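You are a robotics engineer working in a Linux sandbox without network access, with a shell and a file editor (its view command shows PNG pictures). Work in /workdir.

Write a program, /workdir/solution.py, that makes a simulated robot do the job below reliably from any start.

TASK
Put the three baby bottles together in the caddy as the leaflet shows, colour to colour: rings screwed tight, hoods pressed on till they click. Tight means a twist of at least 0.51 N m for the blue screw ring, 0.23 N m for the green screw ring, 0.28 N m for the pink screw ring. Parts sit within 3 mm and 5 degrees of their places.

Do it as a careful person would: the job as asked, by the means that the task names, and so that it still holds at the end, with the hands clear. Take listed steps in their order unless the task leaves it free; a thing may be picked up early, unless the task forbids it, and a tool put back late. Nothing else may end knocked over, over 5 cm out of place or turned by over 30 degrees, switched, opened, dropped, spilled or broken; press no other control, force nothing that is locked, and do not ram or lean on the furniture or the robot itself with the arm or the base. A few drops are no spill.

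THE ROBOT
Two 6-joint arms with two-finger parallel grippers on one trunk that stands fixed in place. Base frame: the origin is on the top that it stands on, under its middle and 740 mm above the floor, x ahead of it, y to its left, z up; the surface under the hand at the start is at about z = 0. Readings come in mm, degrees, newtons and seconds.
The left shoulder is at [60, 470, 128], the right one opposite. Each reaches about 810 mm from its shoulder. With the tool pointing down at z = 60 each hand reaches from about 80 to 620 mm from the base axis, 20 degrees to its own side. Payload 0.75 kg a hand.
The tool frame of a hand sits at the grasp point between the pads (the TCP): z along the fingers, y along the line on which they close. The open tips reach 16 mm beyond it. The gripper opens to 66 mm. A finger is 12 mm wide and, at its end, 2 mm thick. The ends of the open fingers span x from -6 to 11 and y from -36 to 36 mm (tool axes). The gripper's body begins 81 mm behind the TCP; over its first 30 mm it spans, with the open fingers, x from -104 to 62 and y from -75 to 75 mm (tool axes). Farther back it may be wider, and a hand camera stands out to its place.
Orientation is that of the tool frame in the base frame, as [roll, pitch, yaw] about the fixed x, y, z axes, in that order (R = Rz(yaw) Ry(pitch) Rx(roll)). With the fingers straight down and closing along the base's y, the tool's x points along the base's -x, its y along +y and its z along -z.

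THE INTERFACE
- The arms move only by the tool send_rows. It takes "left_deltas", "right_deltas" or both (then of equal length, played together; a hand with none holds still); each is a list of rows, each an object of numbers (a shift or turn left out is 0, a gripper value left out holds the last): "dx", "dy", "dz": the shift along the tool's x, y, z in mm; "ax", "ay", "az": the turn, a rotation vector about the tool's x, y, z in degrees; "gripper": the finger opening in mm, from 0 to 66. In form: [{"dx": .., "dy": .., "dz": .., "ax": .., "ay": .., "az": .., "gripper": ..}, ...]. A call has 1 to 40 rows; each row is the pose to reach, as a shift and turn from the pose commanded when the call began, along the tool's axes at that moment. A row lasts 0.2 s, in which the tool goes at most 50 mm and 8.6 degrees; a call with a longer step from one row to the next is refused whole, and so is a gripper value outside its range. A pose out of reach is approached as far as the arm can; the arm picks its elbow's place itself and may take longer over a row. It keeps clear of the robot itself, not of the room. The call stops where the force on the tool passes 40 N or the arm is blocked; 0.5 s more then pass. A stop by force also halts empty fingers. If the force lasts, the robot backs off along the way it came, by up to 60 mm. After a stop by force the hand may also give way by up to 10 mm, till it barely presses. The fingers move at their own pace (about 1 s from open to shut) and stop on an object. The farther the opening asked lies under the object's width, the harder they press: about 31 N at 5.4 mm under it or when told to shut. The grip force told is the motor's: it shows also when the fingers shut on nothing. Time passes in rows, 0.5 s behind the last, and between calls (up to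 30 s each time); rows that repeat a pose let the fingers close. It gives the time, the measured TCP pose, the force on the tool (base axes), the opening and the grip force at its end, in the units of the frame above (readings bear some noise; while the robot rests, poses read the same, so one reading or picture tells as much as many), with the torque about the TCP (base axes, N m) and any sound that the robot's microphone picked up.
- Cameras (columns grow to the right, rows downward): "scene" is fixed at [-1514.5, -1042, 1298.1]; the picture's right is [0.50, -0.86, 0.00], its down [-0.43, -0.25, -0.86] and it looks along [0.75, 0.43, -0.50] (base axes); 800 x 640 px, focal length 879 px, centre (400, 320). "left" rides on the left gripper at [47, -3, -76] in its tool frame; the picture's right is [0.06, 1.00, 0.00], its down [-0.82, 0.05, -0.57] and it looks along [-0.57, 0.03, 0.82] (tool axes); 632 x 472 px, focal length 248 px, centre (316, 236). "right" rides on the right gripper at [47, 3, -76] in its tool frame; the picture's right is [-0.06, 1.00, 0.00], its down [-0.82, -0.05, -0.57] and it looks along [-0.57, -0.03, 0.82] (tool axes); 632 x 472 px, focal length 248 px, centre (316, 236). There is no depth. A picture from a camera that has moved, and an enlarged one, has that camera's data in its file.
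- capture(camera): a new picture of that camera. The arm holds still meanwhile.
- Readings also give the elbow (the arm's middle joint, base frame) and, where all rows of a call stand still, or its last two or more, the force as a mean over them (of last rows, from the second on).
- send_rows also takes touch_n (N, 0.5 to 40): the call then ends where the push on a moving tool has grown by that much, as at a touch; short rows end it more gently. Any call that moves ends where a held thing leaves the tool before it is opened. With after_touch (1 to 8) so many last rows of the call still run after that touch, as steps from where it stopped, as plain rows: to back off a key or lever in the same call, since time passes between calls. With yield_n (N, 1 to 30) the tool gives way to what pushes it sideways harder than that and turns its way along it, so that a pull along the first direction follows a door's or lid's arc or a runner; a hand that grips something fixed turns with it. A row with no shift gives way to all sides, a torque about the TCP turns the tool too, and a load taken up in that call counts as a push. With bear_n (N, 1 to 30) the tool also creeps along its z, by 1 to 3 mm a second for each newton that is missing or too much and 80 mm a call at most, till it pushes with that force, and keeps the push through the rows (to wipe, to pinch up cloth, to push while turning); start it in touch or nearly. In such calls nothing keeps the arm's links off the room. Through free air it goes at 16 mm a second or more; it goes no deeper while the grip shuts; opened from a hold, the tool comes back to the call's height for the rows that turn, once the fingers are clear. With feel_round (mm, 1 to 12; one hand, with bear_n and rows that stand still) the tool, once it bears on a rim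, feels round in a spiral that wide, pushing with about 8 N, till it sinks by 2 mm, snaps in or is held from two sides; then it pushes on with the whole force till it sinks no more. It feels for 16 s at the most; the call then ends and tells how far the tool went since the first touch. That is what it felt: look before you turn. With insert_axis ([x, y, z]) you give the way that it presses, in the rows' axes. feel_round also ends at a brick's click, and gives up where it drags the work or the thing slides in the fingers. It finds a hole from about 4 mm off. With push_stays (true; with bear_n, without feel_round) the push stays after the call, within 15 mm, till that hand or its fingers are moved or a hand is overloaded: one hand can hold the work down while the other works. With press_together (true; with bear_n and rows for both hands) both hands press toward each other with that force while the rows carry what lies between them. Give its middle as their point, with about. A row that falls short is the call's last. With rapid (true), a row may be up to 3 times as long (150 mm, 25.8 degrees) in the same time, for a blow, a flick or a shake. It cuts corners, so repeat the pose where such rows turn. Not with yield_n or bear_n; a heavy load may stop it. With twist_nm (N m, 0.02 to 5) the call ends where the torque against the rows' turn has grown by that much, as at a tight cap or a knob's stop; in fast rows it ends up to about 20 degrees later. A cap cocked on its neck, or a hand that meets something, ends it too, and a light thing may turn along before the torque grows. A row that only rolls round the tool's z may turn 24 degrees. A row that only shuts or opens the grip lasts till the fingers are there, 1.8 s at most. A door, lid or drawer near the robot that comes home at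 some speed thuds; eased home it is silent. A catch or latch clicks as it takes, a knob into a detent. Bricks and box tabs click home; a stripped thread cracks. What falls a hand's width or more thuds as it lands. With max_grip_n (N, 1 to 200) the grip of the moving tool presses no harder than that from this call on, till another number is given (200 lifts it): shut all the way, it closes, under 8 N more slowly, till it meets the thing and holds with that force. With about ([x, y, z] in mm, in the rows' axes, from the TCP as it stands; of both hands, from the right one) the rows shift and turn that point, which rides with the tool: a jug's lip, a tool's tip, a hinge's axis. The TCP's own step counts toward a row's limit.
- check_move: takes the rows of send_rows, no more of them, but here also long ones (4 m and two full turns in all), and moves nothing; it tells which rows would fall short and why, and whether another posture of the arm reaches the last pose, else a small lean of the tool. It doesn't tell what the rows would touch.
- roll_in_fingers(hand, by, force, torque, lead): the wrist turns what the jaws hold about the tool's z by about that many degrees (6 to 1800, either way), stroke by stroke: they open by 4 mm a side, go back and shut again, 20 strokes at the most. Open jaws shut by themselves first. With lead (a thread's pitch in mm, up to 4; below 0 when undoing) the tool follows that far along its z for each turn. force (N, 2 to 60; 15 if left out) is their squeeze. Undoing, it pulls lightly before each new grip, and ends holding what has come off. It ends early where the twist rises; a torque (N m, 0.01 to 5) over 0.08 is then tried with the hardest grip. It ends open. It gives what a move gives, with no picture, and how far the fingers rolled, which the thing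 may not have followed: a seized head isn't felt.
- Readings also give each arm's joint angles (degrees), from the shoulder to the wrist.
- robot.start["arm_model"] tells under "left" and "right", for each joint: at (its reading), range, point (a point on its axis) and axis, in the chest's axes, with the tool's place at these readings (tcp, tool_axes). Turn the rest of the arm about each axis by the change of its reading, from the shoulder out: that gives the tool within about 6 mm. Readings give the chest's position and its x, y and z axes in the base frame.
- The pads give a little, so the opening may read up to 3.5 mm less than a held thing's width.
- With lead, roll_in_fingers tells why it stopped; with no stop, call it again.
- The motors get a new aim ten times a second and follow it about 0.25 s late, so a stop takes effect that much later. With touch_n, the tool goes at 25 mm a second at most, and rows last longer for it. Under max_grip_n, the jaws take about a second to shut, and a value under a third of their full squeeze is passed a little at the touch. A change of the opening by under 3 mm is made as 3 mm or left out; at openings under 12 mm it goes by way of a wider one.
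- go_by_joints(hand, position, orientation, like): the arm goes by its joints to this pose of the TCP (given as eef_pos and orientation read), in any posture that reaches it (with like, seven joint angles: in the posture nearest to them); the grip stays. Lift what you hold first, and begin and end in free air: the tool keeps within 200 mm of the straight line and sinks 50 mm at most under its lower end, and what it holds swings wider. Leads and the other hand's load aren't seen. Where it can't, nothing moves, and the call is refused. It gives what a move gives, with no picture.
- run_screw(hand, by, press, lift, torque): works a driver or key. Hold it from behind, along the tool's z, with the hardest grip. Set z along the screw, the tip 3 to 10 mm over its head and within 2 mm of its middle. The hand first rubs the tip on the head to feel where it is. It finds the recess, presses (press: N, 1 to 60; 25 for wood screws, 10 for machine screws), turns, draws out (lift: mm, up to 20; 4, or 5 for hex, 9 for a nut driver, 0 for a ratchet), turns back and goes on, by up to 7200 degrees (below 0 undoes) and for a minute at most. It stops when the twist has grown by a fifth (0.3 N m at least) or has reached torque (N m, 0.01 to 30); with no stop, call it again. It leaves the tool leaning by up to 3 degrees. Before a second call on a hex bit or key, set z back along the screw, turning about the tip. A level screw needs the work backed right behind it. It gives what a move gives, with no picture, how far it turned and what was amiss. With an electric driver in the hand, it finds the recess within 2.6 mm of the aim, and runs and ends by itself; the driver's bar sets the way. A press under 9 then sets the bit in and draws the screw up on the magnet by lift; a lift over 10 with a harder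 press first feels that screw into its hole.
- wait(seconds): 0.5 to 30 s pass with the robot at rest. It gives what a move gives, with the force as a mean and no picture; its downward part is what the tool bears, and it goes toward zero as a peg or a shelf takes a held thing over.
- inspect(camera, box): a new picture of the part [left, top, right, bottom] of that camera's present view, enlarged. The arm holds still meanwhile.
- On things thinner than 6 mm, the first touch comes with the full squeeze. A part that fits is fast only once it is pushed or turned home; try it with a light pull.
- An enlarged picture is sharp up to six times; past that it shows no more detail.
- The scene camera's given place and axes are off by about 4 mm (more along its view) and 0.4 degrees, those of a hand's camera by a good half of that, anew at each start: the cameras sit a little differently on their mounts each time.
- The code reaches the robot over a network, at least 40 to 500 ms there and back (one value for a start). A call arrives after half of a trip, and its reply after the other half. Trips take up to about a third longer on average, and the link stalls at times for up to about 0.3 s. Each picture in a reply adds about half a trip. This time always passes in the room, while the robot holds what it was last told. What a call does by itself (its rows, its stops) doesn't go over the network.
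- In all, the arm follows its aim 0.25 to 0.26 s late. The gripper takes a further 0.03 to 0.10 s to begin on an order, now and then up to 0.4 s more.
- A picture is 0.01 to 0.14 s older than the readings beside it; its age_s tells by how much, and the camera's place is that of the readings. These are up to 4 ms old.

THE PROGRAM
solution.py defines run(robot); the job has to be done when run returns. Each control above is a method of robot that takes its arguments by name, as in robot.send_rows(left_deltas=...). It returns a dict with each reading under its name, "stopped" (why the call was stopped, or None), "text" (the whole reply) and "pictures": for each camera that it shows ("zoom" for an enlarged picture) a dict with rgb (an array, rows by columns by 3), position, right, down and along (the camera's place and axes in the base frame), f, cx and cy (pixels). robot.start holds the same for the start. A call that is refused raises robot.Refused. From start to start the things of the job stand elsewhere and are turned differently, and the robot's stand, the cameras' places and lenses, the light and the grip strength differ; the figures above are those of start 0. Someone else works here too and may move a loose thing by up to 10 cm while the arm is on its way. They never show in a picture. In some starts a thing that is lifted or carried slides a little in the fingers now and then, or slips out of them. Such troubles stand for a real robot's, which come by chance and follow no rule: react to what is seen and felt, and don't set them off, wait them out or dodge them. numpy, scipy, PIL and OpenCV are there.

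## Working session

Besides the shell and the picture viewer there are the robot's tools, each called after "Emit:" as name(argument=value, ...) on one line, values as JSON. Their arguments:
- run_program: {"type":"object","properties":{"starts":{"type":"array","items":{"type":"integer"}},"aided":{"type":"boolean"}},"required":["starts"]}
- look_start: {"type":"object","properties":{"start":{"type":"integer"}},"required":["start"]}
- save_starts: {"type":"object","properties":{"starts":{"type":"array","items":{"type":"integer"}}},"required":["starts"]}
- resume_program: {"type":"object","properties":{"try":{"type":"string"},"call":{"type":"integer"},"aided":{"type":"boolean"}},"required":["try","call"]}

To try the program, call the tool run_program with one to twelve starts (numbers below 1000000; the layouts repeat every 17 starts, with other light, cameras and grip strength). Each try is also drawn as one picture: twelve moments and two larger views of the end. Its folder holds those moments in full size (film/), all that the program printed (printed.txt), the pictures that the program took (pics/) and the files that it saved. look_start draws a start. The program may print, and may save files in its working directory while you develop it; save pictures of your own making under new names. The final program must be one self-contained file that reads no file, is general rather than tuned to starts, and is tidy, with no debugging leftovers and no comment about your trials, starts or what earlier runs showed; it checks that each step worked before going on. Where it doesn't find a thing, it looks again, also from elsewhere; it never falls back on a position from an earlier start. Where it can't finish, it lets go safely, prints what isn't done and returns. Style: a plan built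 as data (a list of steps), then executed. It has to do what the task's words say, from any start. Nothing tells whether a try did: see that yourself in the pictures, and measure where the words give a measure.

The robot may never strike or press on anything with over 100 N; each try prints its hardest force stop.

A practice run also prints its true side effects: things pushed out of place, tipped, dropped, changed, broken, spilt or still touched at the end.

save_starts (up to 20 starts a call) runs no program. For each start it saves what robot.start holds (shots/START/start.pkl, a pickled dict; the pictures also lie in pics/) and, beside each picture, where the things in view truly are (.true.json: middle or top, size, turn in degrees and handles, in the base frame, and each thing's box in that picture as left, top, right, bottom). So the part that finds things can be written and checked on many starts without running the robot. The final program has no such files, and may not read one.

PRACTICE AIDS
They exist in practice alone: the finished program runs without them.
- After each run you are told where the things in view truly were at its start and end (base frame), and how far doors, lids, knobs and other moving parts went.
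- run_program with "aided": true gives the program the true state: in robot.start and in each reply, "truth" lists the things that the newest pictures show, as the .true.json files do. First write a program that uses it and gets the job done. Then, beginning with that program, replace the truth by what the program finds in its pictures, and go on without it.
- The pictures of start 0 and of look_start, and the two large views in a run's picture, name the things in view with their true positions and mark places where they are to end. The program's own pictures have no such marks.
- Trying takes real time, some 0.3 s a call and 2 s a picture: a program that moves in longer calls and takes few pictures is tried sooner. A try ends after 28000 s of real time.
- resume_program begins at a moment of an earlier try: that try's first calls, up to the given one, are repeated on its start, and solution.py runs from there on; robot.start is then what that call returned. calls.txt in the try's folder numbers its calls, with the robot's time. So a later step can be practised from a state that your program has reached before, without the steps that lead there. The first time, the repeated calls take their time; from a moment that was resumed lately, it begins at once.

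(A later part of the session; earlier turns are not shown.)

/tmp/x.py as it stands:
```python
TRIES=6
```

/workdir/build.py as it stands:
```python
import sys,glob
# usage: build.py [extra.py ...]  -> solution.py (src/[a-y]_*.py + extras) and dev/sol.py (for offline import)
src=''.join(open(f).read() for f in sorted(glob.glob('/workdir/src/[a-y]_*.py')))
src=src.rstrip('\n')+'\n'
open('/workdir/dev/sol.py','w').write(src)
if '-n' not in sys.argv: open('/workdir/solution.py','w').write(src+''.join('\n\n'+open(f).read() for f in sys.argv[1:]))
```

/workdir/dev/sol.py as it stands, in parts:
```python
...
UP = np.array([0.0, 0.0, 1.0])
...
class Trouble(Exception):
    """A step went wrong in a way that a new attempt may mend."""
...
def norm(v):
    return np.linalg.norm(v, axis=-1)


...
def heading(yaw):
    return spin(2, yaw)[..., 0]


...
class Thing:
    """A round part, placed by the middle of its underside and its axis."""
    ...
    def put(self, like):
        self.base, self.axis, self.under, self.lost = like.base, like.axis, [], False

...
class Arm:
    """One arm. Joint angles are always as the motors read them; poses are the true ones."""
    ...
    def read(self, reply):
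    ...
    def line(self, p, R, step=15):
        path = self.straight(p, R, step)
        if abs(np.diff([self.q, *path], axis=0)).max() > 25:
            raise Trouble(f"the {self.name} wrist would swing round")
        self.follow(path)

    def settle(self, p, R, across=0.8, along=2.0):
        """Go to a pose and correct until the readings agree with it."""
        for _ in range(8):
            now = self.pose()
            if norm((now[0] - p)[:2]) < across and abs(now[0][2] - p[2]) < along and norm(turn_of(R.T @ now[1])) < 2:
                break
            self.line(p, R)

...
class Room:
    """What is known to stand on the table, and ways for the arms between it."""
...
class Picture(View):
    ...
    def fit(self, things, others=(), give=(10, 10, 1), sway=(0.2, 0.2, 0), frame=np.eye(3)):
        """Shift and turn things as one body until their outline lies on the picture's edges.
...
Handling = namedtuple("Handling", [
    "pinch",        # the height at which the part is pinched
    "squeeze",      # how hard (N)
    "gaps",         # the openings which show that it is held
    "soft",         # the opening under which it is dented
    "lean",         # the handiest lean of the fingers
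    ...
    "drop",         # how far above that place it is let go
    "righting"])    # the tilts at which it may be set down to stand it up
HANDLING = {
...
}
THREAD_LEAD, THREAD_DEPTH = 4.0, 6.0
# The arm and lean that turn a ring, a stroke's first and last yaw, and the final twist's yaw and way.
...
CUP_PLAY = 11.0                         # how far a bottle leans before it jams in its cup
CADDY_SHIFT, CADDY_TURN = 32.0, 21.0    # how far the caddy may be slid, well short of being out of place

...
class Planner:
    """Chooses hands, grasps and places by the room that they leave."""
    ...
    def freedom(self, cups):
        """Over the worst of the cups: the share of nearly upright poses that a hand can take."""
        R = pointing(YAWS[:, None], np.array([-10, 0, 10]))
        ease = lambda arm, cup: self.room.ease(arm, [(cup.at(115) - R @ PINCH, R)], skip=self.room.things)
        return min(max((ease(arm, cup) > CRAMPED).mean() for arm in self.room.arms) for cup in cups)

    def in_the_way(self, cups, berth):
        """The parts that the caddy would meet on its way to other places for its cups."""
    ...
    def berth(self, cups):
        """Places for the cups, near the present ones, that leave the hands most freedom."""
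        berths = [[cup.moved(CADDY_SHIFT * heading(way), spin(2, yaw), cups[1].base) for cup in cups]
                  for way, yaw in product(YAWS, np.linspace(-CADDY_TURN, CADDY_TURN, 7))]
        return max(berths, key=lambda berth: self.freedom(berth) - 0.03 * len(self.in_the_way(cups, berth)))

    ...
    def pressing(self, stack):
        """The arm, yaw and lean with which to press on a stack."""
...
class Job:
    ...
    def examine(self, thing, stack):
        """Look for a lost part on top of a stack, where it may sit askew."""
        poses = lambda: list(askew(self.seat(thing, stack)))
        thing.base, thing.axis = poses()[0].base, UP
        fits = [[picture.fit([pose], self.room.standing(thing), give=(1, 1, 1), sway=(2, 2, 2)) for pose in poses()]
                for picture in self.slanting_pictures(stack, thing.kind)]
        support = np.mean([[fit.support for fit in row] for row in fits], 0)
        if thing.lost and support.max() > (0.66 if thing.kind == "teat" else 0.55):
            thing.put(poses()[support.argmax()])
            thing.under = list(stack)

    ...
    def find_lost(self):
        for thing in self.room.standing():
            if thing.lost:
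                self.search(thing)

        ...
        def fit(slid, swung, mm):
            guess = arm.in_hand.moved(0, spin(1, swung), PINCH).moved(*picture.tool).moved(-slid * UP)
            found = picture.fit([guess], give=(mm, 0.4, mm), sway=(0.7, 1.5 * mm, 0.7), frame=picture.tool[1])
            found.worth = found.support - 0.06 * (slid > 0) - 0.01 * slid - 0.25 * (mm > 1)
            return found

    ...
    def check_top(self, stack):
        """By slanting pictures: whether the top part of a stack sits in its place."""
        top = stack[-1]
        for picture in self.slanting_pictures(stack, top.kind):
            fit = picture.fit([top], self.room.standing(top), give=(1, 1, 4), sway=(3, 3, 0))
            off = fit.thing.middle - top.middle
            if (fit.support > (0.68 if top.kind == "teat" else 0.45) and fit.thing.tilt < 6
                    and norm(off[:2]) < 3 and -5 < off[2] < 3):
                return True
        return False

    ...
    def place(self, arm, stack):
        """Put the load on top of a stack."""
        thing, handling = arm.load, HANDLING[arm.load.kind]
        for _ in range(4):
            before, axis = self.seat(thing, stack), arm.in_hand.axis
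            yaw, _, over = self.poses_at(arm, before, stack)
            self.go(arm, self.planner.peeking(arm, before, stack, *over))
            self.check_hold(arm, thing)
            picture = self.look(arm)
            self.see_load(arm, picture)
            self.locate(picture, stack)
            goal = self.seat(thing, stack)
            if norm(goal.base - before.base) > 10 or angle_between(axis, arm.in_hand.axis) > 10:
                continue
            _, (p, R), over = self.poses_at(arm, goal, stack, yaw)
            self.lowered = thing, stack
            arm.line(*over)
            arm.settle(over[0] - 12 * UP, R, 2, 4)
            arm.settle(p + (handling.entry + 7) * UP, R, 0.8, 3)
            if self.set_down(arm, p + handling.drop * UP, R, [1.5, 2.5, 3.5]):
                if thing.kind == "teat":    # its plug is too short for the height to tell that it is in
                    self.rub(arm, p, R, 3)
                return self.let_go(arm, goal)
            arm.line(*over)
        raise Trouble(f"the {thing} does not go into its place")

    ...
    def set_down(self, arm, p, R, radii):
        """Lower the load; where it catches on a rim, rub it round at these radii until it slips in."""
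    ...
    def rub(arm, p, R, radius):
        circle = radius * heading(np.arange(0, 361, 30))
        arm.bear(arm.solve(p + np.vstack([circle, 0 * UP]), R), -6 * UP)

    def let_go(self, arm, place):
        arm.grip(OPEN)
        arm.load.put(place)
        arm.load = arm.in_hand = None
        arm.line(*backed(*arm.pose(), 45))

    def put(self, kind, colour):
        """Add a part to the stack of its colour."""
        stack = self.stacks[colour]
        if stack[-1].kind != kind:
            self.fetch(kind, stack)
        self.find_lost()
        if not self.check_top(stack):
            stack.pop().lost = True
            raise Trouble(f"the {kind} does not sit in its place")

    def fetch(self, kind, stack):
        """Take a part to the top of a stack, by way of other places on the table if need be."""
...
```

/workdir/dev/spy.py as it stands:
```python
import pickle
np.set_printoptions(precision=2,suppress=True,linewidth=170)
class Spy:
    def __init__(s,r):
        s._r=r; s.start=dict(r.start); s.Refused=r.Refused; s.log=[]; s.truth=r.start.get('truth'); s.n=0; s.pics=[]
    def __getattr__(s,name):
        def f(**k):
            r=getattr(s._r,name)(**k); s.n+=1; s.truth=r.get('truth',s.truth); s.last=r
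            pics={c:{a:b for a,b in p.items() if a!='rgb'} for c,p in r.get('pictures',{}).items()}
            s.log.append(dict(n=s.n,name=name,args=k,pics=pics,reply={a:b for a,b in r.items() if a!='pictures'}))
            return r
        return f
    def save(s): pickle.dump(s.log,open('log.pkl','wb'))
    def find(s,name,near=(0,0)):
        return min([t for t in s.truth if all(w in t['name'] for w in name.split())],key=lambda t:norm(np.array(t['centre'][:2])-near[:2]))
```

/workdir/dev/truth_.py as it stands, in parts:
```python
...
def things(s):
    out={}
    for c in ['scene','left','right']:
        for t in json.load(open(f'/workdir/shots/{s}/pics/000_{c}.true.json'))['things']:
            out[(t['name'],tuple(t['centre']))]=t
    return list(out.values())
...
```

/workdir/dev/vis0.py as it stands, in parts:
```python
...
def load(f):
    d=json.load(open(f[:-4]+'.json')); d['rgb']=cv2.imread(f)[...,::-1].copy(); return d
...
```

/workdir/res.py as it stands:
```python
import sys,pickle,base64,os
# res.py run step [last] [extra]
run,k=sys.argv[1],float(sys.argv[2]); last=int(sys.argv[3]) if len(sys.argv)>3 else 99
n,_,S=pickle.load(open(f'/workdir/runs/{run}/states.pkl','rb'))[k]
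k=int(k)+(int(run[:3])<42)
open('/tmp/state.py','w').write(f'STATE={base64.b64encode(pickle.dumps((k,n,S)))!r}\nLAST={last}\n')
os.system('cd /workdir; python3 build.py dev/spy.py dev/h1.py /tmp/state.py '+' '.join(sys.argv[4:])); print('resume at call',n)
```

```bash
cd /workdir && python3 dev/t37.py ring 50 2>/dev/null | awk '{print}' | cut -c1-140 | awk '{ if ($9>2 || $0 !~ /tilt 0 ct \[0\.[6-9][0-9]?\]/) print }'; echo; python3 dev/t37.py ring 50 2>/dev/null | grep -o 'ct.*' | sort | uniq -c | head -12; echo;  python3 dev/t37.py bottle 50 2>/dev/null | grep -o 'ct.*' | sort | uniq -c | head; echo; sed -n "/== 16/,/== 17/p" runs/063_start125/printed.txt | grep -v "see_load sup 0.[0-6]" | cut -c1-180; sed -n "/== 1 /,/== 2/p" runs/063_start227/printed.txt | cut -c1-180;  sed -n "/== 1 /,/== 2/p" runs/063_start127/printed.txt | cut -c1-180; sed -n "/== 6 /,/== 7/p" runs/063_start127/printed.txt | cut -c1-180
```

```text
050_start136 green ('left', '10', '42.0') reach 423 downs 3 off rad 0.7 tan -1.2 tilt 1 end 0 tilt 0 ct [0.89]
050_start137 pink ('left', '-30', '46.2') reach 622 downs 3 off rad 0.0 tan 0.0 tilt 1 end 0 tilt 0 ct [0.82]
050_start138 blue ('left', '10', '42.1') reach 500 downs 3 off rad 1.4 tan 0.3 tilt 1 end 0 tilt 0 ct [0.88]
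050_start138 green ('left', '-20', '42.0') reach 574 downs 3 off rad 2.7 tan 0.8 tilt 1 end 0 tilt 0 ct [0.9]
050_start138 pink ('right', '-20', '39.4') reach 440 downs 4 off rad 0.8 tan 0.6 tilt 10 end 0 tilt 0 ct [0.89]
050_start140 blue ('left', '-20', '43.1') reach 603 downs 6 off rad -0.1 tan -2.2 tilt 1 end 0 tilt 0 ct [0.88]
050_start140 green ('left', '0', '42.6') reach 521 downs 3 off rad -0.5 tan -0.9 tilt 1 end 0 tilt 0 ct [0.95]
050_start140 pink ('left', '0', '43.0') reach 434 downs 3 off rad 2.5 tan 1.9 tilt 2 end 0 tilt 0 ct [0.86]
050_start142 blue ('left', '-20', '42.5') reach 425 downs 3 off rad 0.9 tan -1.1 tilt 0 end 0 tilt 0 ct [0.84]
050_start142 pink ('left', '0', '42.5') reach 513 downs 3 off rad -0.4 tan -0.9 tilt 2 end 0 tilt 0 ct [0.82]
050_start148 blue ('right', '-10', '42.1') reach 516 downs 3 off rad -2.5 tan -1.7 tilt 1 end 0 tilt 0 ct [0.84]
051_start141 blue ('left', '-30', '46.2') reach 437 downs 3 off rad -0.6 tan -0.8 tilt 0 end 0 tilt 0 ct [0.83]
051_start141 pink ('left', '-20', '42.0') reach 572 downs 3 off rad 1.8 tan -0.9 tilt 0 end 0 tilt 0 ct [0.88]
051_start143 blue ('left', '-20', '44.4') reach 580 downs 3 off rad 0.9 tan 1.8 tilt 1 end 0 tilt 0 ct [0.88]
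051_start143 pink ('left', '50', '46.3') reach 728 downs 4 off rad -3.4 tan 2.3 tilt 1 end 0 tilt 0 ct [0.94]
051_start146 blue ('left', '-30', '46.0') reach 629 downs 3 off rad 1.4 tan 0.4 tilt 1 end 0 tilt 0 ct [0.91]
051_start146 green ('left', '20', '43.0') reach 600 downs 5 off rad -1.5 tan 1.6 tilt 1 end 0 tilt 0 ct [0.89]
051_start159 blue ('left', '30', '46.4') reach 428 downs 3 off rad 1.7 tan -2.2 tilt 0 end 0 tilt 0 ct [0.9]
051_start159 green ('left', '0', '42.0') reach 467 downs 3 off rad -1.3 tan -0.7 tilt 1 end 0 tilt 0 ct [0.93]
051_start159 pink ('left', '0', '42.6') reach 512 downs 3 off rad 0.4 tan 0.9 tilt 1 end 0 tilt 0 ct [0.81]
058_start162 blue ('left', '-130', '46.4') reach 407 downs 3 off rad 0.6 tan -0.8 tilt 100 end tilt 102 ct []
063_start125 blue ('left', '-10', '43.2') reach 409 downs 3 off rad 0.4 tan 2.0 tilt 0 end 0 tilt 0 ct [0.87]
063_start127 blue ('left', '-30', '46.0') reach 568 downs 3 off rad 0.8 tan -1.2 tilt 1 end 0 tilt 0 ct [0.94]
063_start212 pink ('left', '0', '42.6') reach 508 downs 3 off rad 1.8 tan 1.3 tilt 0 end 0 tilt 0 ct [0.92]
063_start217 pink ('left', '0', '42.5') reach 531 downs 3 off rad 0.9 tan 1.8 tilt 1 end 0 tilt 0 ct [0.97]

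      1 ct [0.79]
      2 ct [0.81]
      3 ct [0.82]
      2 ct [0.83]
      2 ct [0.84]
      2 ct [0.85]
      1 ct [0.86]
      2 ct [0.87]
      5 ct [0.88]
      6 ct [0.89]
      1 ct [0.8]
      2 ct [0.91]

      2 ct [0.57]
      2 ct [0.58]
      1 ct [0.59]
      7 ct [0.61]
      1 ct [0.62]
      2 ct [0.63]
      2 ct [0.64]
      1 ct [0.65]
      2 ct [0.66]
      1 ct [0.67]

== 16 put ['hood', 'green'] n=550 real 1562
  [556] fit hood locate sup 0.89 seen 1.00 d [-0.3 -1.5 -0.4] -> [ 151.  -267.3   24.7] tilt 0.1 | [152.0, -266.0, 26.0] yaw 47.0 tilt 0
  [559] fit hood locate sup 0.95 seen 1.00 d [-0.   0.  -0.2] -> [ 151.  -267.2   24.9] tilt 0.1 | [152.0, -266.0, 26.0] yaw 47.0 tilt 0
  [564] picked green hood right lean 10 gap 42.0 | [152.0, -270.0, 60.0] yaw 45.0 tilt 0
  [567] fit hood see_load sup 0.95 seen 0.73 d [-0.1  0.2  1. ] -> [205.4  38.8 228.8] tilt 0.4 | [209.0, 39.0, 231.0] yaw 26.0 tilt 0
  [567] fit hood see_load sup 0.93 seen 0.73 d [-0.3  0.5  3.1] -> [205.2  39.1 228.4] tilt 0.4 | [209.0, 39.0, 231.0] yaw 26.0 tilt 0
  [567] load [205.4  38.8 228.8] tilt 0.4 gap 42.0
  [567] fit ring locate sup 0.80 seen 0.92 d [ 0.7 -1.   1.1] -> [219.5  25.  114.1] tilt 0.2 | [221.0, 26.0, 113.0] yaw 16.0 tilt 0
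  [571] down 3 at [219.4  25.2 119.6] F [2.4 4.6 6.6] | [221.0, 23.0, 146.0] yaw 25.0 tilt 0
  [572] down 2 at [219.1  27.4 119. ] F [ 6.1 12.9 14.8] | [221.0, 25.0, 146.0] yaw 26.0 tilt 2
  [574] down 2 at [218.8  26.2 118.8] F [1.8 0.9 9.8] | [220.0, 24.0, 145.0] yaw 25.0 tilt 2
  [576] down 2 at [219.4  25.  118.7] F [ 1.9 -0.3  9.7] | [221.0, 22.0, 146.0] yaw 26.0 tilt 2
  [578] down 2 at [219.3  27.3 118.7] F [ 4.9 11.1 13.9] | [221.0, 25.0, 145.0] yaw 26.0 tilt 3
  [582] fit hood see_load sup 0.93 seen 0.74 d [ 0.4 -0.1 -0. ] -> [206.1  38.  227.1] tilt 0.6 | [209.0, 38.0, 229.0] yaw 25.0 tilt 2
  [582] fit hood see_load sup 0.93 seen 0.73 d [0.1 0.2 2.1] -> [205.9  38.4 226.7] tilt 0.4 | [209.0, 38.0, 229.0] yaw 25.0 tilt 2
  [582] load [206.1  38.  227.1] tilt 0.6 gap 48.6
  [582] fit ring locate sup 0.79 seen 0.93 d [-0.4 -0.4  0.1] -> [219.2  24.4 113.1] tilt 0.3 | [221.0, 25.0, 113.0] yaw 17.0 tilt 0
  [589] down 3 at [220.9  24.3 121.6] F [1.3 2.1 5.5] | [222.0, 22.0, 149.0] yaw 26.0 tilt 1
  [590] down 3 at [220.4  24.8 118.7] F [ 3.6  4.  12.5] | [222.0, 22.0, 146.0] yaw 26.0 tilt 2
  [592] down 2 at [220.   25.4 118.6] F [ 3.1  6.4 12.3] | [221.0, 23.0, 146.0] yaw 25.0 tilt 2
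  [594] down 2 at [219.9  24.3 118.6] F [-0.5 -1.7  7.3] | [221.0, 22.0, 146.0] yaw 26.0 tilt 2
  [596] down 2 at [219.9  25.7 118.4] F [ 4.5  8.5 12.5] | [221.0, 23.0, 145.0] yaw 26.0 tilt 3
  [598] placed green hood at [219.5  24.7 134.1] | [221.0, 25.0, 136.0] yaw 21.0 tilt 0
  [601] fit hood locate sup 0.81 seen 1.00 d [-0.3  0.4  0.5] -> [218.8  25.1 134.6] tilt 0.2 | [221.0, 25.0, 136.0] yaw 21.0 tilt 0
  [601] fit hood check_top sup 0.76 seen 1.00 d [-1.1 -0.3 -2.1] -> [218.2  24.7 132. ] tilt 3.4 | [221.0, 25.0, 136.0] yaw 21.0 tilt 0
== 17 press ['hood', 'green'] n=601 real 1789
== 1 make_room [] n=56 real 116
  [59] fit bottle locate sup 0.88 seen 1.00 d [-0.1 -1.3  0.7] -> [321.2 -85.3  53.6] tilt 0.1 | [322.0, -86.0, 53.0] yaw -101.0 tilt 0
  [62] fit bottle locate sup 0.92 seen 1.00 d [-0.3 -0.3  0.8] -> [321.  -85.6  53.6] tilt 0.2 | [322.0, -86.0, 53.0] yaw -101.0 tilt 0
  [70] picked green bottle right lean 20 gap 48.3 | [322.0, -89.0, 87.0] yaw -101.0 tilt 0
  [73] fit bottle see_load sup 0.82 seen 0.81 d [ 0.3 -0.3  0.4] -> [419.3 -30.8  75. ] tilt 0.5 | [420.0, -32.0, 74.0] yaw -110.0 tilt 0
  [73] fit bottle see_load sup 0.72 seen 0.82 d [0.4 0.3 1.5] -> [419.4 -30.3  73.6] tilt 0.6 | [420.0, -32.0, 74.0] yaw -110.0 tilt 0
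  [73] fit bottle see_load sup 0.69 seen 0.83 d [0.3 0.5 0.9] -> [419.3 -30.   70.5] tilt 0.5 | [420.0, -32.0, 74.0] yaw -110.0 tilt 0
  [73] fit bottle see_load sup 0.56 seen 0.82 d [0.2 0.7 1.3] -> [419.2 -29.8  68.4] tilt 1.2 | [420.0, -32.0, 74.0] yaw -110.0 tilt 0
  [73] fit bottle see_load sup 0.41 seen 0.83 d [ 0.4 -0.2  0.1] -> [419.4 -30.7  64.7] tilt 0.5 | [420.0, -32.0, 74.0] yaw -110.0 tilt 0
  [73] load [419.3 -30.8  75. ] tilt 0.5 gap 48.3
  [75] down 3 at [419.3 -29.1   9.9] F [3.  2.7 5.3] | [420.0, -30.0, 62.0] yaw -111.0 tilt 0
  [76] down 3 at [419.6 -28.5   1.8] F [2.7 2.2 4.1] | [419.0, -29.0, 54.0] yaw -110.0 tilt 0
  [77] down 2 at [419.8 -27.3   0.3] F [ 5.4  5.  11.3] | [420.0, -29.0, 53.0] yaw -110.0 tilt 0
  [79] placed green bottle at [420.  -30.   52.8] | [420.0, -29.0, 53.0] yaw -110.0 tilt 0
  [82] notice green bottle True [419.4 -26.6  52.8] axis [0. 0. 1.] | [420.0, -29.0, 53.0] yaw -110.0 tilt 0
  [82] search green bottle [419.4 -26.6  52.8] axis [0. 0. 1.] tilt 0 | [420.0, -29.0, 53.0] yaw -110.0 tilt 0
  [85] fit cup locate sup 0.92 seen 0.82 d [ 0.4 -0.6 -1.1] -> [113.1  45.1  20.8] tilt 0.1 | [195.0, 26.0, 17.0] yaw -13.0 tilt 0
  [95] search blue cup [147.7  71.8  22. ] axis [0. 0. 1.] tilt 0 | [221.0, 29.0, 17.0] yaw -31.0 tilt 0
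TROUBLE 95 the caddy has not followed the hand
  [103] fit cup locate sup 0.91 seen 0.73 d [-0.3  1.2 -0.2] -> [147.3  72.9  21.7] tilt 0.1 | [221.0, 29.0, 17.0] yaw -31.0 tilt 0
  [114] search blue cup [160.1  79.1  22. ] axis [0. 0. 1.] tilt 0 | [229.0, 27.0, 17.0] yaw -37.0 tilt 0
== 2 put ['bottle', 'blue'] n=114 real 242
== 1 make_room [] n=56 real 113
  [60] fit cup locate sup 0.72 seen 0.76 d [-0.6  1.4  0.2] -> [112.1 -65.6  22.1] tilt 0.1 | [191.0, -36.0, 17.0] yaw 21.0 tilt 0
  [69] search blue cup [156.2 -85.1  22. ] axis [0. 0. 1.] tilt 0 | [225.0, -36.0, 17.0] yaw 35.0 tilt 0
TROUBLE 69 the caddy has not followed the hand
  [74] fit cup locate sup 0.74 seen 0.76 d [-0.7  0.2  0.2] -> [155.5 -84.9  22.2] tilt 0.1 | [225.0, -36.0, 17.0] yaw 35.0 tilt 0
  [83] search blue cup [160.5 -89.6  22. ] axis [0. 0. 1.] tilt 0 | [226.0, -36.0, 17.0] yaw 39.0 tilt 0
== 2 put ['bottle', 'blue'] n=83 real 188
== 6 put ['teat', 'green'] n=198 real 426
  [203] fit teat look sup 0.08 seen 1.00 d [1.1 4.8 0.4] -> [228.1 391.7  19.9] tilt 0.0 | [228.0, 429.0, 20.0] yaw -6.0 tilt 1
  [203] notice teat True [233.1 420.3  19.5] axis [0. 0. 1.] | [228.0, 429.0, 20.0] yaw -6.0 tilt 1
  [203] fit teat locate sup 1.00 seen 1.00 d [-0.   0.1  0.3] -> [233.1 420.5  19.8] tilt 0.0 | [228.0, 429.0, 20.0] yaw -6.0 tilt 1
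TROUBLE 203 the teat has moved
  [209] fit teat look sup 0.00 seen 1.00 d [0. 0. 0.] -> [233.1 420.5  19.5] tilt 0.0 | [235.0, 469.0, 20.0] yaw -4.0 tilt 0
  [209] notice teat True [239.9 466.7  19.5] axis [0. 0. 1.] | [235.0, 469.0, 20.0] yaw -4.0 tilt 0
  [209] fit teat locate sup 1.00 seen 0.67 d [-0.   0.2  0.3] -> [239.9 466.9  19.8] tilt 0.0 | [235.0, 469.0, 20.0] yaw -4.0 tilt 0
TROUBLE 209 the teat has moved
  [215] fit teat locate sup 0.96 seen 1.00 d [ 0.7 -0.   0.5] -> [240.6 466.9  20. ] tilt 0.0 | [235.0, 469.0, 20.0] yaw -4.0 tilt 0
  [218] fit teat locate sup 0.97 seen 1.00 d [ 0.3 -0.   0.5] -> [240.9 466.9  20. ] tilt 0.0 | [235.0, 469.0, 20.0] yaw -4.0 tilt 0
  [223] picked teat left lean -10 gap 18.6 | [235.0, 470.0, 57.0] yaw -2.0 tilt 2
  [227] fit teat see_load sup 0.95 seen 0.59 d [0.9 0.6 0.4] -> [264.6 -15.3 154.7] tilt 1.1 | [265.0, -13.0, 155.0] yaw 16.0 tilt 1
  [227] fit teat see_load sup 0.77 seen 0.65 d [1.1 0.4 0.4] -> [264.9 -15.5 152.2] tilt 2.0 | [265.0, -13.0, 155.0] yaw 16.0 tilt 1
  [227] fit teat see_load sup 0.76 seen 0.63 d [1.7 0.7 0.6] -> [265.5 -15.2 149.9] tilt 0.9 | [265.0, -13.0, 155.0] yaw 16.0 tilt 1
  [227] fit teat see_load sup 0.56 seen 0.69 d [-0.4  0.1 -0.3] -> [263.3 -15.8 146.5] tilt 1.0 | [265.0, -13.0, 155.0] yaw 16.0 tilt 1
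  [227] fit teat see_load sup 0.51 seen 0.70 d [0.1 0.5 0.1] -> [263.9 -15.4 144.4] tilt 0.6 | [265.0, -13.0, 155.0] yaw 16.0 tilt 1
  [227] load [264.6 -15.3 154.7] tilt 1.1 gap 18.2
  [227] fit bottle locate sup 0.93 seen 1.00 d [-1.   0.3 -0.4] -> [226.2 -37.2  62.5] tilt 0.1 | [226.0, -35.0, 63.0] yaw -175.0 tilt 0
  [233] down 3 at [226.2 -38.5 116.5] F [  9.6 -21.8   4.4] | [227.0, -36.0, 137.0] yaw 15.0 tilt 0
  [234] down 2 at [225.8 -38.9 112.5] F [  8.7 -22.4   8. ] | [226.0, -37.0, 133.0] yaw 15.0 tilt 0
  [237] placed teat at [226.2 -37.2 132.5] | [226.0, -35.0, 133.0] yaw 15.0 tilt 0
  [240] fit teat locate sup 0.80 seen 1.00 d [ 0.2 -2.4  0.5] -> [226.1 -39.7 133. ] tilt 0.2 | [226.0, -35.0, 133.0] yaw 15.0 tilt 0
  [240] fit teat check_top sup 0.93 seen 0.85 d [-0.4  0.3  0.3] -> [226.  -39.3 132.8] tilt 0.8 | [226.0, -35.0, 133.0] yaw 15.0 tilt 0
== 7 put ['teat', 'pink'] n=240 real 515
```

```bash
cd /workdir && cat > dev/t38.py <<'EOF'
import re,glob,sys,pickle,numpy as np
num=lambda s:[float(x) for x in re.findall(r'-?\d+\.?\d*',s)]
for f in sorted(glob.glob('/workdir/runs/0[56]*/printed.txt')):
    txt=open(f).read()
    if "put ['hood'" not in txt: continue
    try: log={e['n']:e for e in pickle.load(open(f.replace('printed.txt','log.pkl'),'rb'))}
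    except Exception: continue
    for sec in txt.split('== ')[1:]:
        head=sec.split('\n')[0]
        if "put ['hood'" not in head: continue
        pk=re.findall(r'picked \w* ?hood (\w+) lean (-?\d+) gap ([\d.]+)',sec)
        if not pk: continue
        lines=sec.split('\n'); last=max(i for i,l in enumerate(lines) if 'picked' in l)
        out=[]
        for l in lines[last:]:
            if ' down ' in l and '?' not in l:
                n=int(num(l)[0]); e=log[n]['reply']; a=num(l.split(' at ')[1]); T=num(l.split('|')[1])
                out.append(f"{a[2]:.1f}/{T[2]:.0f} g{e[pk[-1][0]+'_finger_gap']:.0f} F{a[5]:.0f}")
        print(f.split('/')[-2],head.split()[3][1:-2],pk[-1][1],' | '.join(out[:7]))
EOF
python3 dev/t38.py
```

```text
050_start136 blue 40 118.5/143 g50 F5 | 112.9/138 g50 F5
050_start136 green 30 118.7/145 g49 F5 | 114.2/141 g49 F6
050_start136 pink -40 119.8/146 g50 F5 | 112.8/139 g50 F5
050_start137 blue 10 118.1/144 g49 F5 | 114.2/140 g49 F4
050_start137 green 10 117.8/146 g50 F10 | 113.0/141 g50 F5
050_start137 pink 10 119.5/146 g49 F3 | 112.6/139 g49 F6
050_start138 blue 10 120.5/147 g49 F3 | 114.6/141 g49 F5
050_start138 green 10 119.7/146 g49 F5 | 119.0/146 g49 F10 | 112.8/139 g49 F4
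050_start138 pink 10 120.2/146 g50 F5 | 113.8/140 g50 F6
050_start140 blue 10 116.4/144 g49 F6 | 112.7/140 g49 F5
050_start140 green 10 115.5/143 g50 F4
050_start140 pink 30 115.3/143 g49 F5
050_start142 blue 30 118.5/146 g49 F6 | 113.4/141 g49 F5
050_start142 green 10 120.0/148 g49 F6 | 118.7/147 g49 F6 | 113.9/142 g49 F5
050_start142 pink 20 120.9/148 g50 F6 | 118.6/146 g50 F12 | 108.6/136 g50 F7
050_start148 blue 10 120.4/146 g49 F5 | 111.5/137 g49 F5
050_start148 green -20 121.7/148 g50 F5 | 112.7/139 g50 F4
050_start148 pink 10 119.9/145 g49 F6 | 112.7/138 g49 F6
051_start141 blue 10 119.0/146 g50 F7 | 113.3/140 g50 F6
051_start141 green 20 117.7/144 g49 F3 | 113.0/139 g49 F3
051_start141 pink 10 117.7/145 g50 F6 | 113.7/140 g50 F6
051_start143 blue 10 120.2/147 g50 F5 | 112.9/140 g50 F3
051_start143 green 20 119.5/146 g49 F5 | 114.2/141 g49 F6
051_start143 pink -30 117.0/143 g49 F6 | 112.6/139 g49 F6
051_start146 blue 10 118.9/146 g50 F5 | 113.6/141 g50 F6
051_start146 green 10 119.0/146 g50 F10 | 113.6/141 g50 F4
051_start159 blue 30 119.5/145 g50 F5 | 112.8/139 g50 F4
051_start159 green 10 122.5/151 g49 F3 | 118.6/147 g49 F8 | 118.8/147 g49 F5 | 113.8/142 g49 F-1
051_start159 pink 20 119.3/147 g50 F10 | 118.5/146 g50 F16 | 118.5/146 g50 F15 | 118.4/146 g50 F10
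054_start146 pink 0 118.3/146 g50 F10 | 117.3/146 g50 F17
055_start151 blue 10 119.9/146 g49 F8 | 117.0/144 g49 F10
055_start151 green 10 119.6/147 g50 F8 | 118.1/145 g50 F18
055_start151 pink 10 121.2/148 g49 F5 | 119.2/146 g49 F21 | 118.4/146 g49 F19
063_start125 blue 20 119.3/145 g50 F6 | 114.1/140 g50 F7
063_start125 green 10 119.6/146 g49 F7 | 119.0/146 g49 F15 | 118.8/145 g49 F10 | 118.7/146 g49 F10 | 118.7/145 g49 F14 | 121.6/149 g49 F6 | 118.7/146 g49 F12
063_start125 pink 20 121.0/147 g50 F6 | 114.7/141 g50 F6
063_start127 blue 30 119.1/146 g49 F6 | 114.0/141 g49 F4
063_start127 green 10 120.2/147 g49 F4 | 114.6/142 g49 F6
063_start127 pink 10 119.6/147 g50 F4 | 111.7/139 g50 F2
063_start132 blue 30 121.0/147 g50 F6 | 120.5/147 g50 F12 | 120.0/146 g50 F13 | 118.3/145 g50 F13
063_start132 green 10 118.9/146 g50 F6 | 111.6/138 g50 F4
063_start132 pink 10 120.8/147 g50 F5 | 112.1/139 g50 F5
063_start212 blue 30 119.0/146 g49 F5 | 112.0/139 g49 F4
063_start212 green 10 120.2/148 g49 F0 | 113.5/141 g49 F4
063_start212 pink 10 118.8/147 g50 F-4 | 112.8/141 g50 F2
063_start217 blue 30 122.1/147 g50 F11 | 120.6/146 g50 F10 | 120.2/146 g50 F13 | 119.9/146 g49 F10 | 119.8/145 g49 F14 | 121.8/147 g49 F5 | 120.3/146 g49 F15
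063_start227 blue 10 119.0/146 g49 F6 | 114.5/141 g49 F5
063_start227 green 10 118.1/145 g49 F9 | 113.5/141 g49 F4
063_start227 pink 20 120.7/147 g50 F5 | 113.3/140 g50 F5
```

```bash
cd /workdir && ls runs/063_start227 runs/063_start227/film; for s in 227 212 217 125 127 132; do echo $s; grep -h "search blue cup" runs/063_start$s/printed.txt | cut -c1-140; grep -o "cad .*" runs/063_start$s/printed.txt | uniq | tr '\n' ';' | cut -c1-400; echo; done; grep -h check_top runs/06*/printed.txt runs/05[0-5]*/printed.txt | awk '{print $3,$6}' | sort | awk '{k=$1; n[k]++; if(n[k]<=8) s[k]=s[k]" "$2} END{for(k in s) print k,n[k],s[k]}'
```

```text
runs/063_start227:
calls.txt
film
film.png
fits.pkl
log.pkl
pics
printed.txt
solution.py
states.pkl

runs/063_start227/film:
00_0s.png
01_36s.png
02_74s.png
03_125s.png
04_187s.png
05_261s.png
06_406s.png
07_558s.png
08_730s.png
09_859s.png
10_1005s.png
11_1117s.png
227
  [95] search blue cup [147.7  71.8  22. ] axis [0. 0. 1.] tilt 0 | [221.0, 29.0, 17.0] yaw -31.0 tilt 0
  [114] search blue cup [160.1  79.1  22. ] axis [0. 0. 1.] tilt 0 | [229.0, 27.0, 17.0] yaw -37.0 tilt 0
cad [228.0, 27.0] -37.0 ;cad [229.0, 27.0] -37.0 ;cad [229.0, 29.0] -36.0 ;

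212
  [69] search blue cup [157.1 -86.5  22. ] axis [0. 0. 1.] tilt 0 | [224.0, -35.0, 17.0] yaw 38.0 tilt 0
cad [224.0, -33.0] 38.0 ;cad [224.0, -33.0] 37.0 ;cad [224.0, -33.0] 38.0 ;cad [224.0, -34.0] 38.0 ;cad [224.0, -35.0] 38.0 ;

217
  [68] search blue cup [176.7 112.9  22. ] axis [0. 0. 1.] tilt 0 | [236.0, 53.0, 17.0] yaw -45.0 tilt 0
cad [236.0, 52.0] -45.0 ;cad [237.0, 53.0] -45.0 ;cad [235.0, 55.0] -45.0 ;cad [235.0, 56.0] -45.0 ;

125
  [95] search blue cup [150.1  71.7  22. ] axis [0. 0. 1.] tilt 0 | [222.0, 27.0, 17.0] yaw -33.0 tilt 0
cad [222.0, 27.0] -33.0 ;cad [222.0, 26.0] -33.0 ;

127
  [69] search blue cup [156.2 -85.1  22. ] axis [0. 0. 1.] tilt 0 | [225.0, -36.0, 17.0] yaw 35.0 tilt 0
  [83] search blue cup [160.5 -89.6  22. ] axis [0. 0. 1.] tilt 0 | [226.0, -36.0, 17.0] yaw 39.0 tilt 0
cad [225.0, -35.0] 38.0 ;cad [225.0, -34.0] 38.0 ;cad [225.0, -35.0] 38.0 ;cad [225.0, -34.0] 38.0 ;

132
  [68] search blue cup [173.4 107.1  22. ] axis [0. 0. 1.] tilt 0 | [236.0, 51.0, 17.0] yaw -41.0 tilt 0
cad [235.0, 52.0] -41.0 ;cad [236.0, 52.0] -41.0 ;cad [235.0, 52.0] -41.0 ;cad [236.0, 52.0] -41.0 ;cad [236.0, 51.0] -41.0 ;cad [234.0, 54.0] -41.0 ;

ring 109  0.74 0.77 0.78 0.78 0.79 0.79 0.79 0.80
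teat 85  0.36 0.37 0.40 0.42 0.44 0.45 0.46 0.48
hood 103  0.47 0.62 0.68 0.69 0.69 0.70 0.70 0.71
bottle 66  0.57 0.57 0.58 0.58 0.59 0.61 0.61 0.61
```

View /workdir/runs/063_start227/film.png

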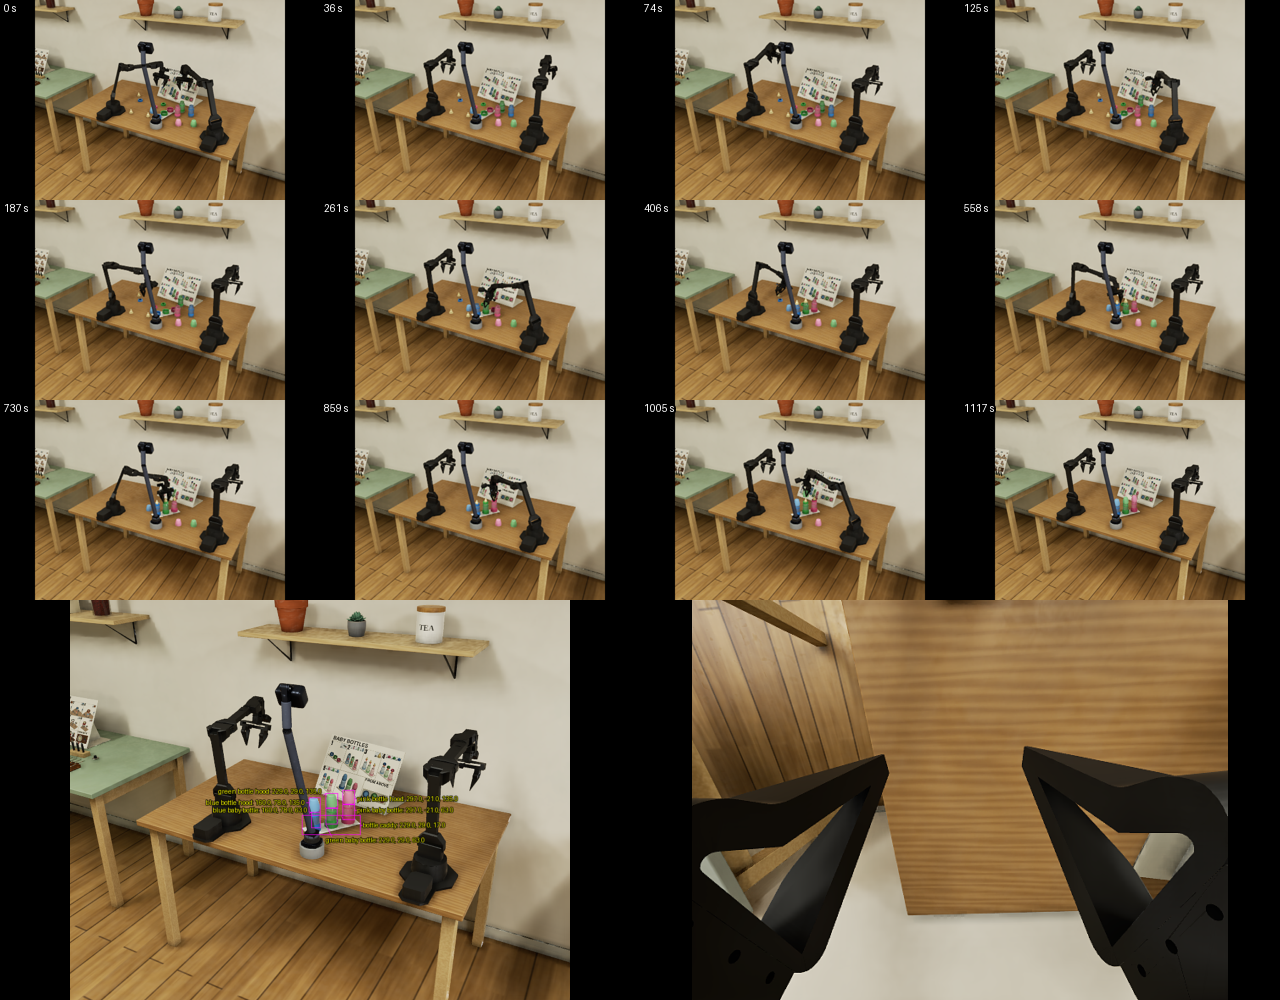

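```bash
cd /workdir && cat > /tmp/t.py <<'EOF'
import sys; sys.path.insert(0,'/workdir/dev')
import sol
from sol import *
import pickle
for s in (227,212,217,125,127,132):
    S=pickle.load(open(f'/workdir/runs/063_start{s}/states.pkl','rb'))[1][2]
    job=Job.__new__(Job); arms=[Arm.__new__(Arm) for _ in range(2)]
    for a,d in zip(arms,S['arms']): a.__dict__.update(d,load=None,in_hand=None)
    room=Room(arms); room.things=[Thing(*t) for t in S['things']]; room.leaflet=S['leaflet']; room.floor=0; P=Planner(room)
    cups=[room.things[i[0]] for i in S['stacks'].values()]
    out=[]
    for sh,tn in ((32,21),(32,18),(35,18),(35,15),(32,15)):
        sol.CADDY_SHIFT,sol.CADDY_TURN=sh,tn
        b=P.berth(cups); out.append(f'{sh}/{tn}: {P.freedom(b):.2f} {len(P.in_the_way(cups,b))}')
    print(s,f'{P.freedom(cups):.2f}',' | '.join(out))
EOF
python3 /tmp/t.py
```

```text
227 0.00 32/21: 0.30 1 | 32/18: 0.30 1 | 35/18: 0.30 1 | 35/15: 0.30 1 | 32/15: 0.24 0
212 0.00 32/21: 0.30 0 | 32/18: 0.27 0 | 35/18: 0.30 0 | 35/15: 0.27 0 | 32/15: 0.26 0
217 0.00 32/21: 0.69 0 | 32/18: 0.67 0 | 35/18: 0.67 0 | 35/15: 0.67 0 | 32/15: 0.64 0
125 0.00 32/21: 0.30 1 | 32/18: 0.29 1 | 35/18: 0.30 1 | 35/15: 0.30 1 | 32/15: 0.25 0
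127 0.00 32/21: 0.30 0 | 32/18: 0.29 0 | 35/18: 0.30 0 | 35/15: 0.29 0 | 32/15: 0.26 0
132 0.00 32/21: 0.68 0 | 32/18: 0.67 0 | 35/18: 0.67 0 | 35/15: 0.67 0 | 32/15: 0.64 0
```

```bash
cd /workdir && cat > /tmp/e2.py <<'EOF'
import sys; sys.path.insert(0,'dev'); from ed import *
cut('f_job.py','''    "righting"])''','''THREAD_LEAD,''','''    "righting",     # the tilts at which it may be set down to stand it up
    "rubs",         # the radii at which it is rubbed round where it catches on a rim
    "proof"])       # the share of its outline that shows it to be on a stack
HANDLING = {
    "bottle": Handling(68, 200, (44, 53), 40, 20, 50, 0, 24, 0, (0, 8), (1.5, 2.5, 3.5), 0.48),
    "teat": Handling(18.5, 12, (13, 23), 25, -20, 10, 103, 3, 0, (0, 25), (1.5, 2.5, 3.5), 0.67),
    "ring": Handling(14, 200, (39, 51), 38, 0, 50, 101, 8, 0, (35,), (1.5, 2.5, 3.5), 0.58),
    "hood": Handling(14, 200, (37, 53), 49.3, 10, 50, 99, 12, 7, (0, 20), (), 0.58),
}
NUDGES = [0 * UP, *3 * heading([0, 180, 60, 240, 120, 300])]    # where a part is tried, around its place
''')
sub('f_job.py','CADDY_SHIFT, CADDY_TURN = 32.0, 21.0','CADDY_SHIFT, CADDY_TURN = 33.0, 18.0')
sub('f_job.py','support.max() > (0.66 if thing.kind == "teat" else 0.55)','support.max() > HANDLING[thing.kind].proof')
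sub('f_job.py','''            if (fit.support > (0.68 if top.kind == "teat" else 0.45) and fit.thing.tilt < 6
                    and norm(off[:2]) < 3 and -5 < off[2] < 3):
''','''            if fit.support > HANDLING[top.kind].proof and fit.thing.tilt < 6 and norm(off[:2]) < 3 and -5 < off[2] < 3:
''')
cut('f_job.py','''            arm.settle(p + (handling.entry + 7) * UP, R, 0.8, 3)''','''            arm.line(*over)
        raise Trouble(f"the {thing} does not go''','''            rubs = list(handling.rubs)
            for nudge in NUDGES:
                arm.settle(p + nudge + (handling.entry + 7) * UP, R, 0.8, 3)
                if self.set_down(arm, p + nudge + handling.drop * UP, R, rubs):
                    if thing.kind == "teat":    # its plug is too short for the height to tell that it is in
                        self.rub(arm, p, R, 3)
                    return self.let_go(arm, goal)
''')
sub('f_job.py','''        self.find_lost()
        stack = self.stacks[colour]
        arm, yaw, lean = self.planner.pressing(stack)
''','''        self.find_lost()
        stack = self.stacks[colour]
        if self.planner.setbacks and not stack[-1].clicked:
            self.put(kind, colour)
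        arm, yaw, lean = self.planner.pressing(stack)
''')
EOF
python3 /tmp/e2.py && python3 build.py -n && awk 'length>120' dev/sol.py; python3 -c "
import sys; sys.path.insert(0,'dev'); import sol; print(sol.NUDGES)"; python3 - <<'EOF'
import pickle
for s in (217,125):
    S=pickle.load(open(f'/workdir/runs/063_start{s}/states.pkl','rb')); print(s,{k:v[0] for k,v in S.items()})
EOF
```

```text
[array([0., 0., 0.]), array([3., 0., 0.]), array([-3.0000000e+00,  3.6739404e-16,  0.0000000e+00]), array([1.5       , 2.59807621, 0.        ]), array([-1.5       , -2.59807621,  0.        ]), array([-1.5       ,  2.59807621,  0.        ]), array([ 1.5       , -2.59807621,  0.        ])]
217 {1.0: 56, 2.0: 68, 3.0: 97, 4.0: 123, 5.0: 170, 6.0: 195, 7.0: 219, 8.0: 245, 9.0: 269, 10.0: 320, 11.0: 344, 12.0: 392, 13.0: 418, 14.0: 468, 15.0: 545, 15.1: 559, 15.2: 572, 15.3: 584, 15.4: 596, 15.5: 608}
125 {1.0: 56, 2.0: 95, 3.0: 121, 4.0: 148, 5.0: 174, 6.0: 202, 7.0: 230, 8.0: 256, 9.0: 282, 10.0: 349, 11.0: 373, 12.0: 428, 13.0: 456, 14.0: 511, 15.0: 539, 16.0: 550, 17.0: 601, 18.0: 617, 19.0: 651}
```

```bash
cd /workdir && echo "TRIES=8" > /tmp/x.py && python3 res.py 063_start217 15 16 /tmp/x.py
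```

```text
resume at call 545
```

Emit:
resume_program(try="063_start217", call=545, aided=true)

```text
start 217: the program ran to its end; ended at 1470 s after 336 calls; force stops 1, the hardest at 40 N; side effects: none; picture: runs/064_start217/film.png
truly, at the start (base frame, mm): bottle caddy middle [204.0, 47.0, 17.0], turned -21.0 degrees; blue baby bottle middle [283.0, -308.0, 53.0], turned -162.0 degrees; bottle teat middle [162.0, 235.0, 20.0], turned 166.0 degrees; green baby bottle middle [263.0, -187.0, 53.0], turned -17.0 degrees; bottle teat middle [239.0, 344.0, 20.0], turned -116.0 degrees; pink baby bottle middle [511.0, -331.0, 53.0], turned 70.0 degrees; bottle teat middle [353.0, 456.0, 20.0], turned 84.0 degrees; blue screw ring middle [414.0, 131.0, 8.0], turned 5.0 degrees; blue bottle hood middle [357.0, -121.0, 26.0], turned 53.0 degrees; green screw ring middle [236.0, 198.0, 8.0], turned 34.0 degrees; green bottle hood middle [122.0, -274.0, 26.0], turned 126.0 degrees; pink screw ring middle [427.0, 211.0, 8.0], turned 81.0 degrees; pink bottle hood middle [430.0, 41.0, 26.0], turned -51.0 degrees; baby bottle leaflet middle [605.0, 73.0, 133.0], turned -90.0 degrees
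truly, at the end (base frame, mm): bottle caddy middle [235.0, 56.0, 17.0], turned -45.0 degrees; blue baby bottle middle [176.0, 115.0, 63.0], turned 101.0 degrees; green baby bottle middle [234.0, 56.0, 63.0], turned -136.0 degrees; bottle teat middle [235.0, 56.0, 132.0], turned 166.0 degrees; pink baby bottle middle [295.0, -4.0, 63.0], turned 45.0 degrees; bottle teat middle [295.0, -5.0, 132.0], turned -153.0 degrees; blue screw ring middle [176.0, 115.0, 113.0], turned 71.0 degrees; blue bottle hood middle [180.0, 105.0, 139.0], turned 76.0 degrees; green screw ring middle [234.0, 56.0, 113.0], turned 68.0 degrees; green bottle hood middle [122.0, -274.0, 26.0], turned 126.0 degrees; pink screw ring middle [295.0, -4.0, 113.0], turned 45.0 degrees; pink bottle hood middle [430.0, 41.0, 26.0], turned -51.0 degrees
...............................................................................................................................................................................................................................................................................................................................................................................................................................................................................................................................................................................................................................................................................................................................................................................................................................................................................................................................................................................................................................................................................................................................................................................................................................................................................................................................................................................................................................................................................................................................................................................................................................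..........................................................................................................................................................................................................................................................................................................................................................................................................................................................................................................................................................................
RESULT 15 calls 881 real 654 ['15@556 left hand was stopped: stopped in row 3 (left hand): the', '15@569 hood does not sit in its place', '15@623 blue hood is not where it was', '15@673 blue hood is not where it was', '15@724 blue hood is not where it was', '15@778 blue hood is not where it was', '15@831 blue hood is not where it was', '15@881 blue hood is not where it was']
```

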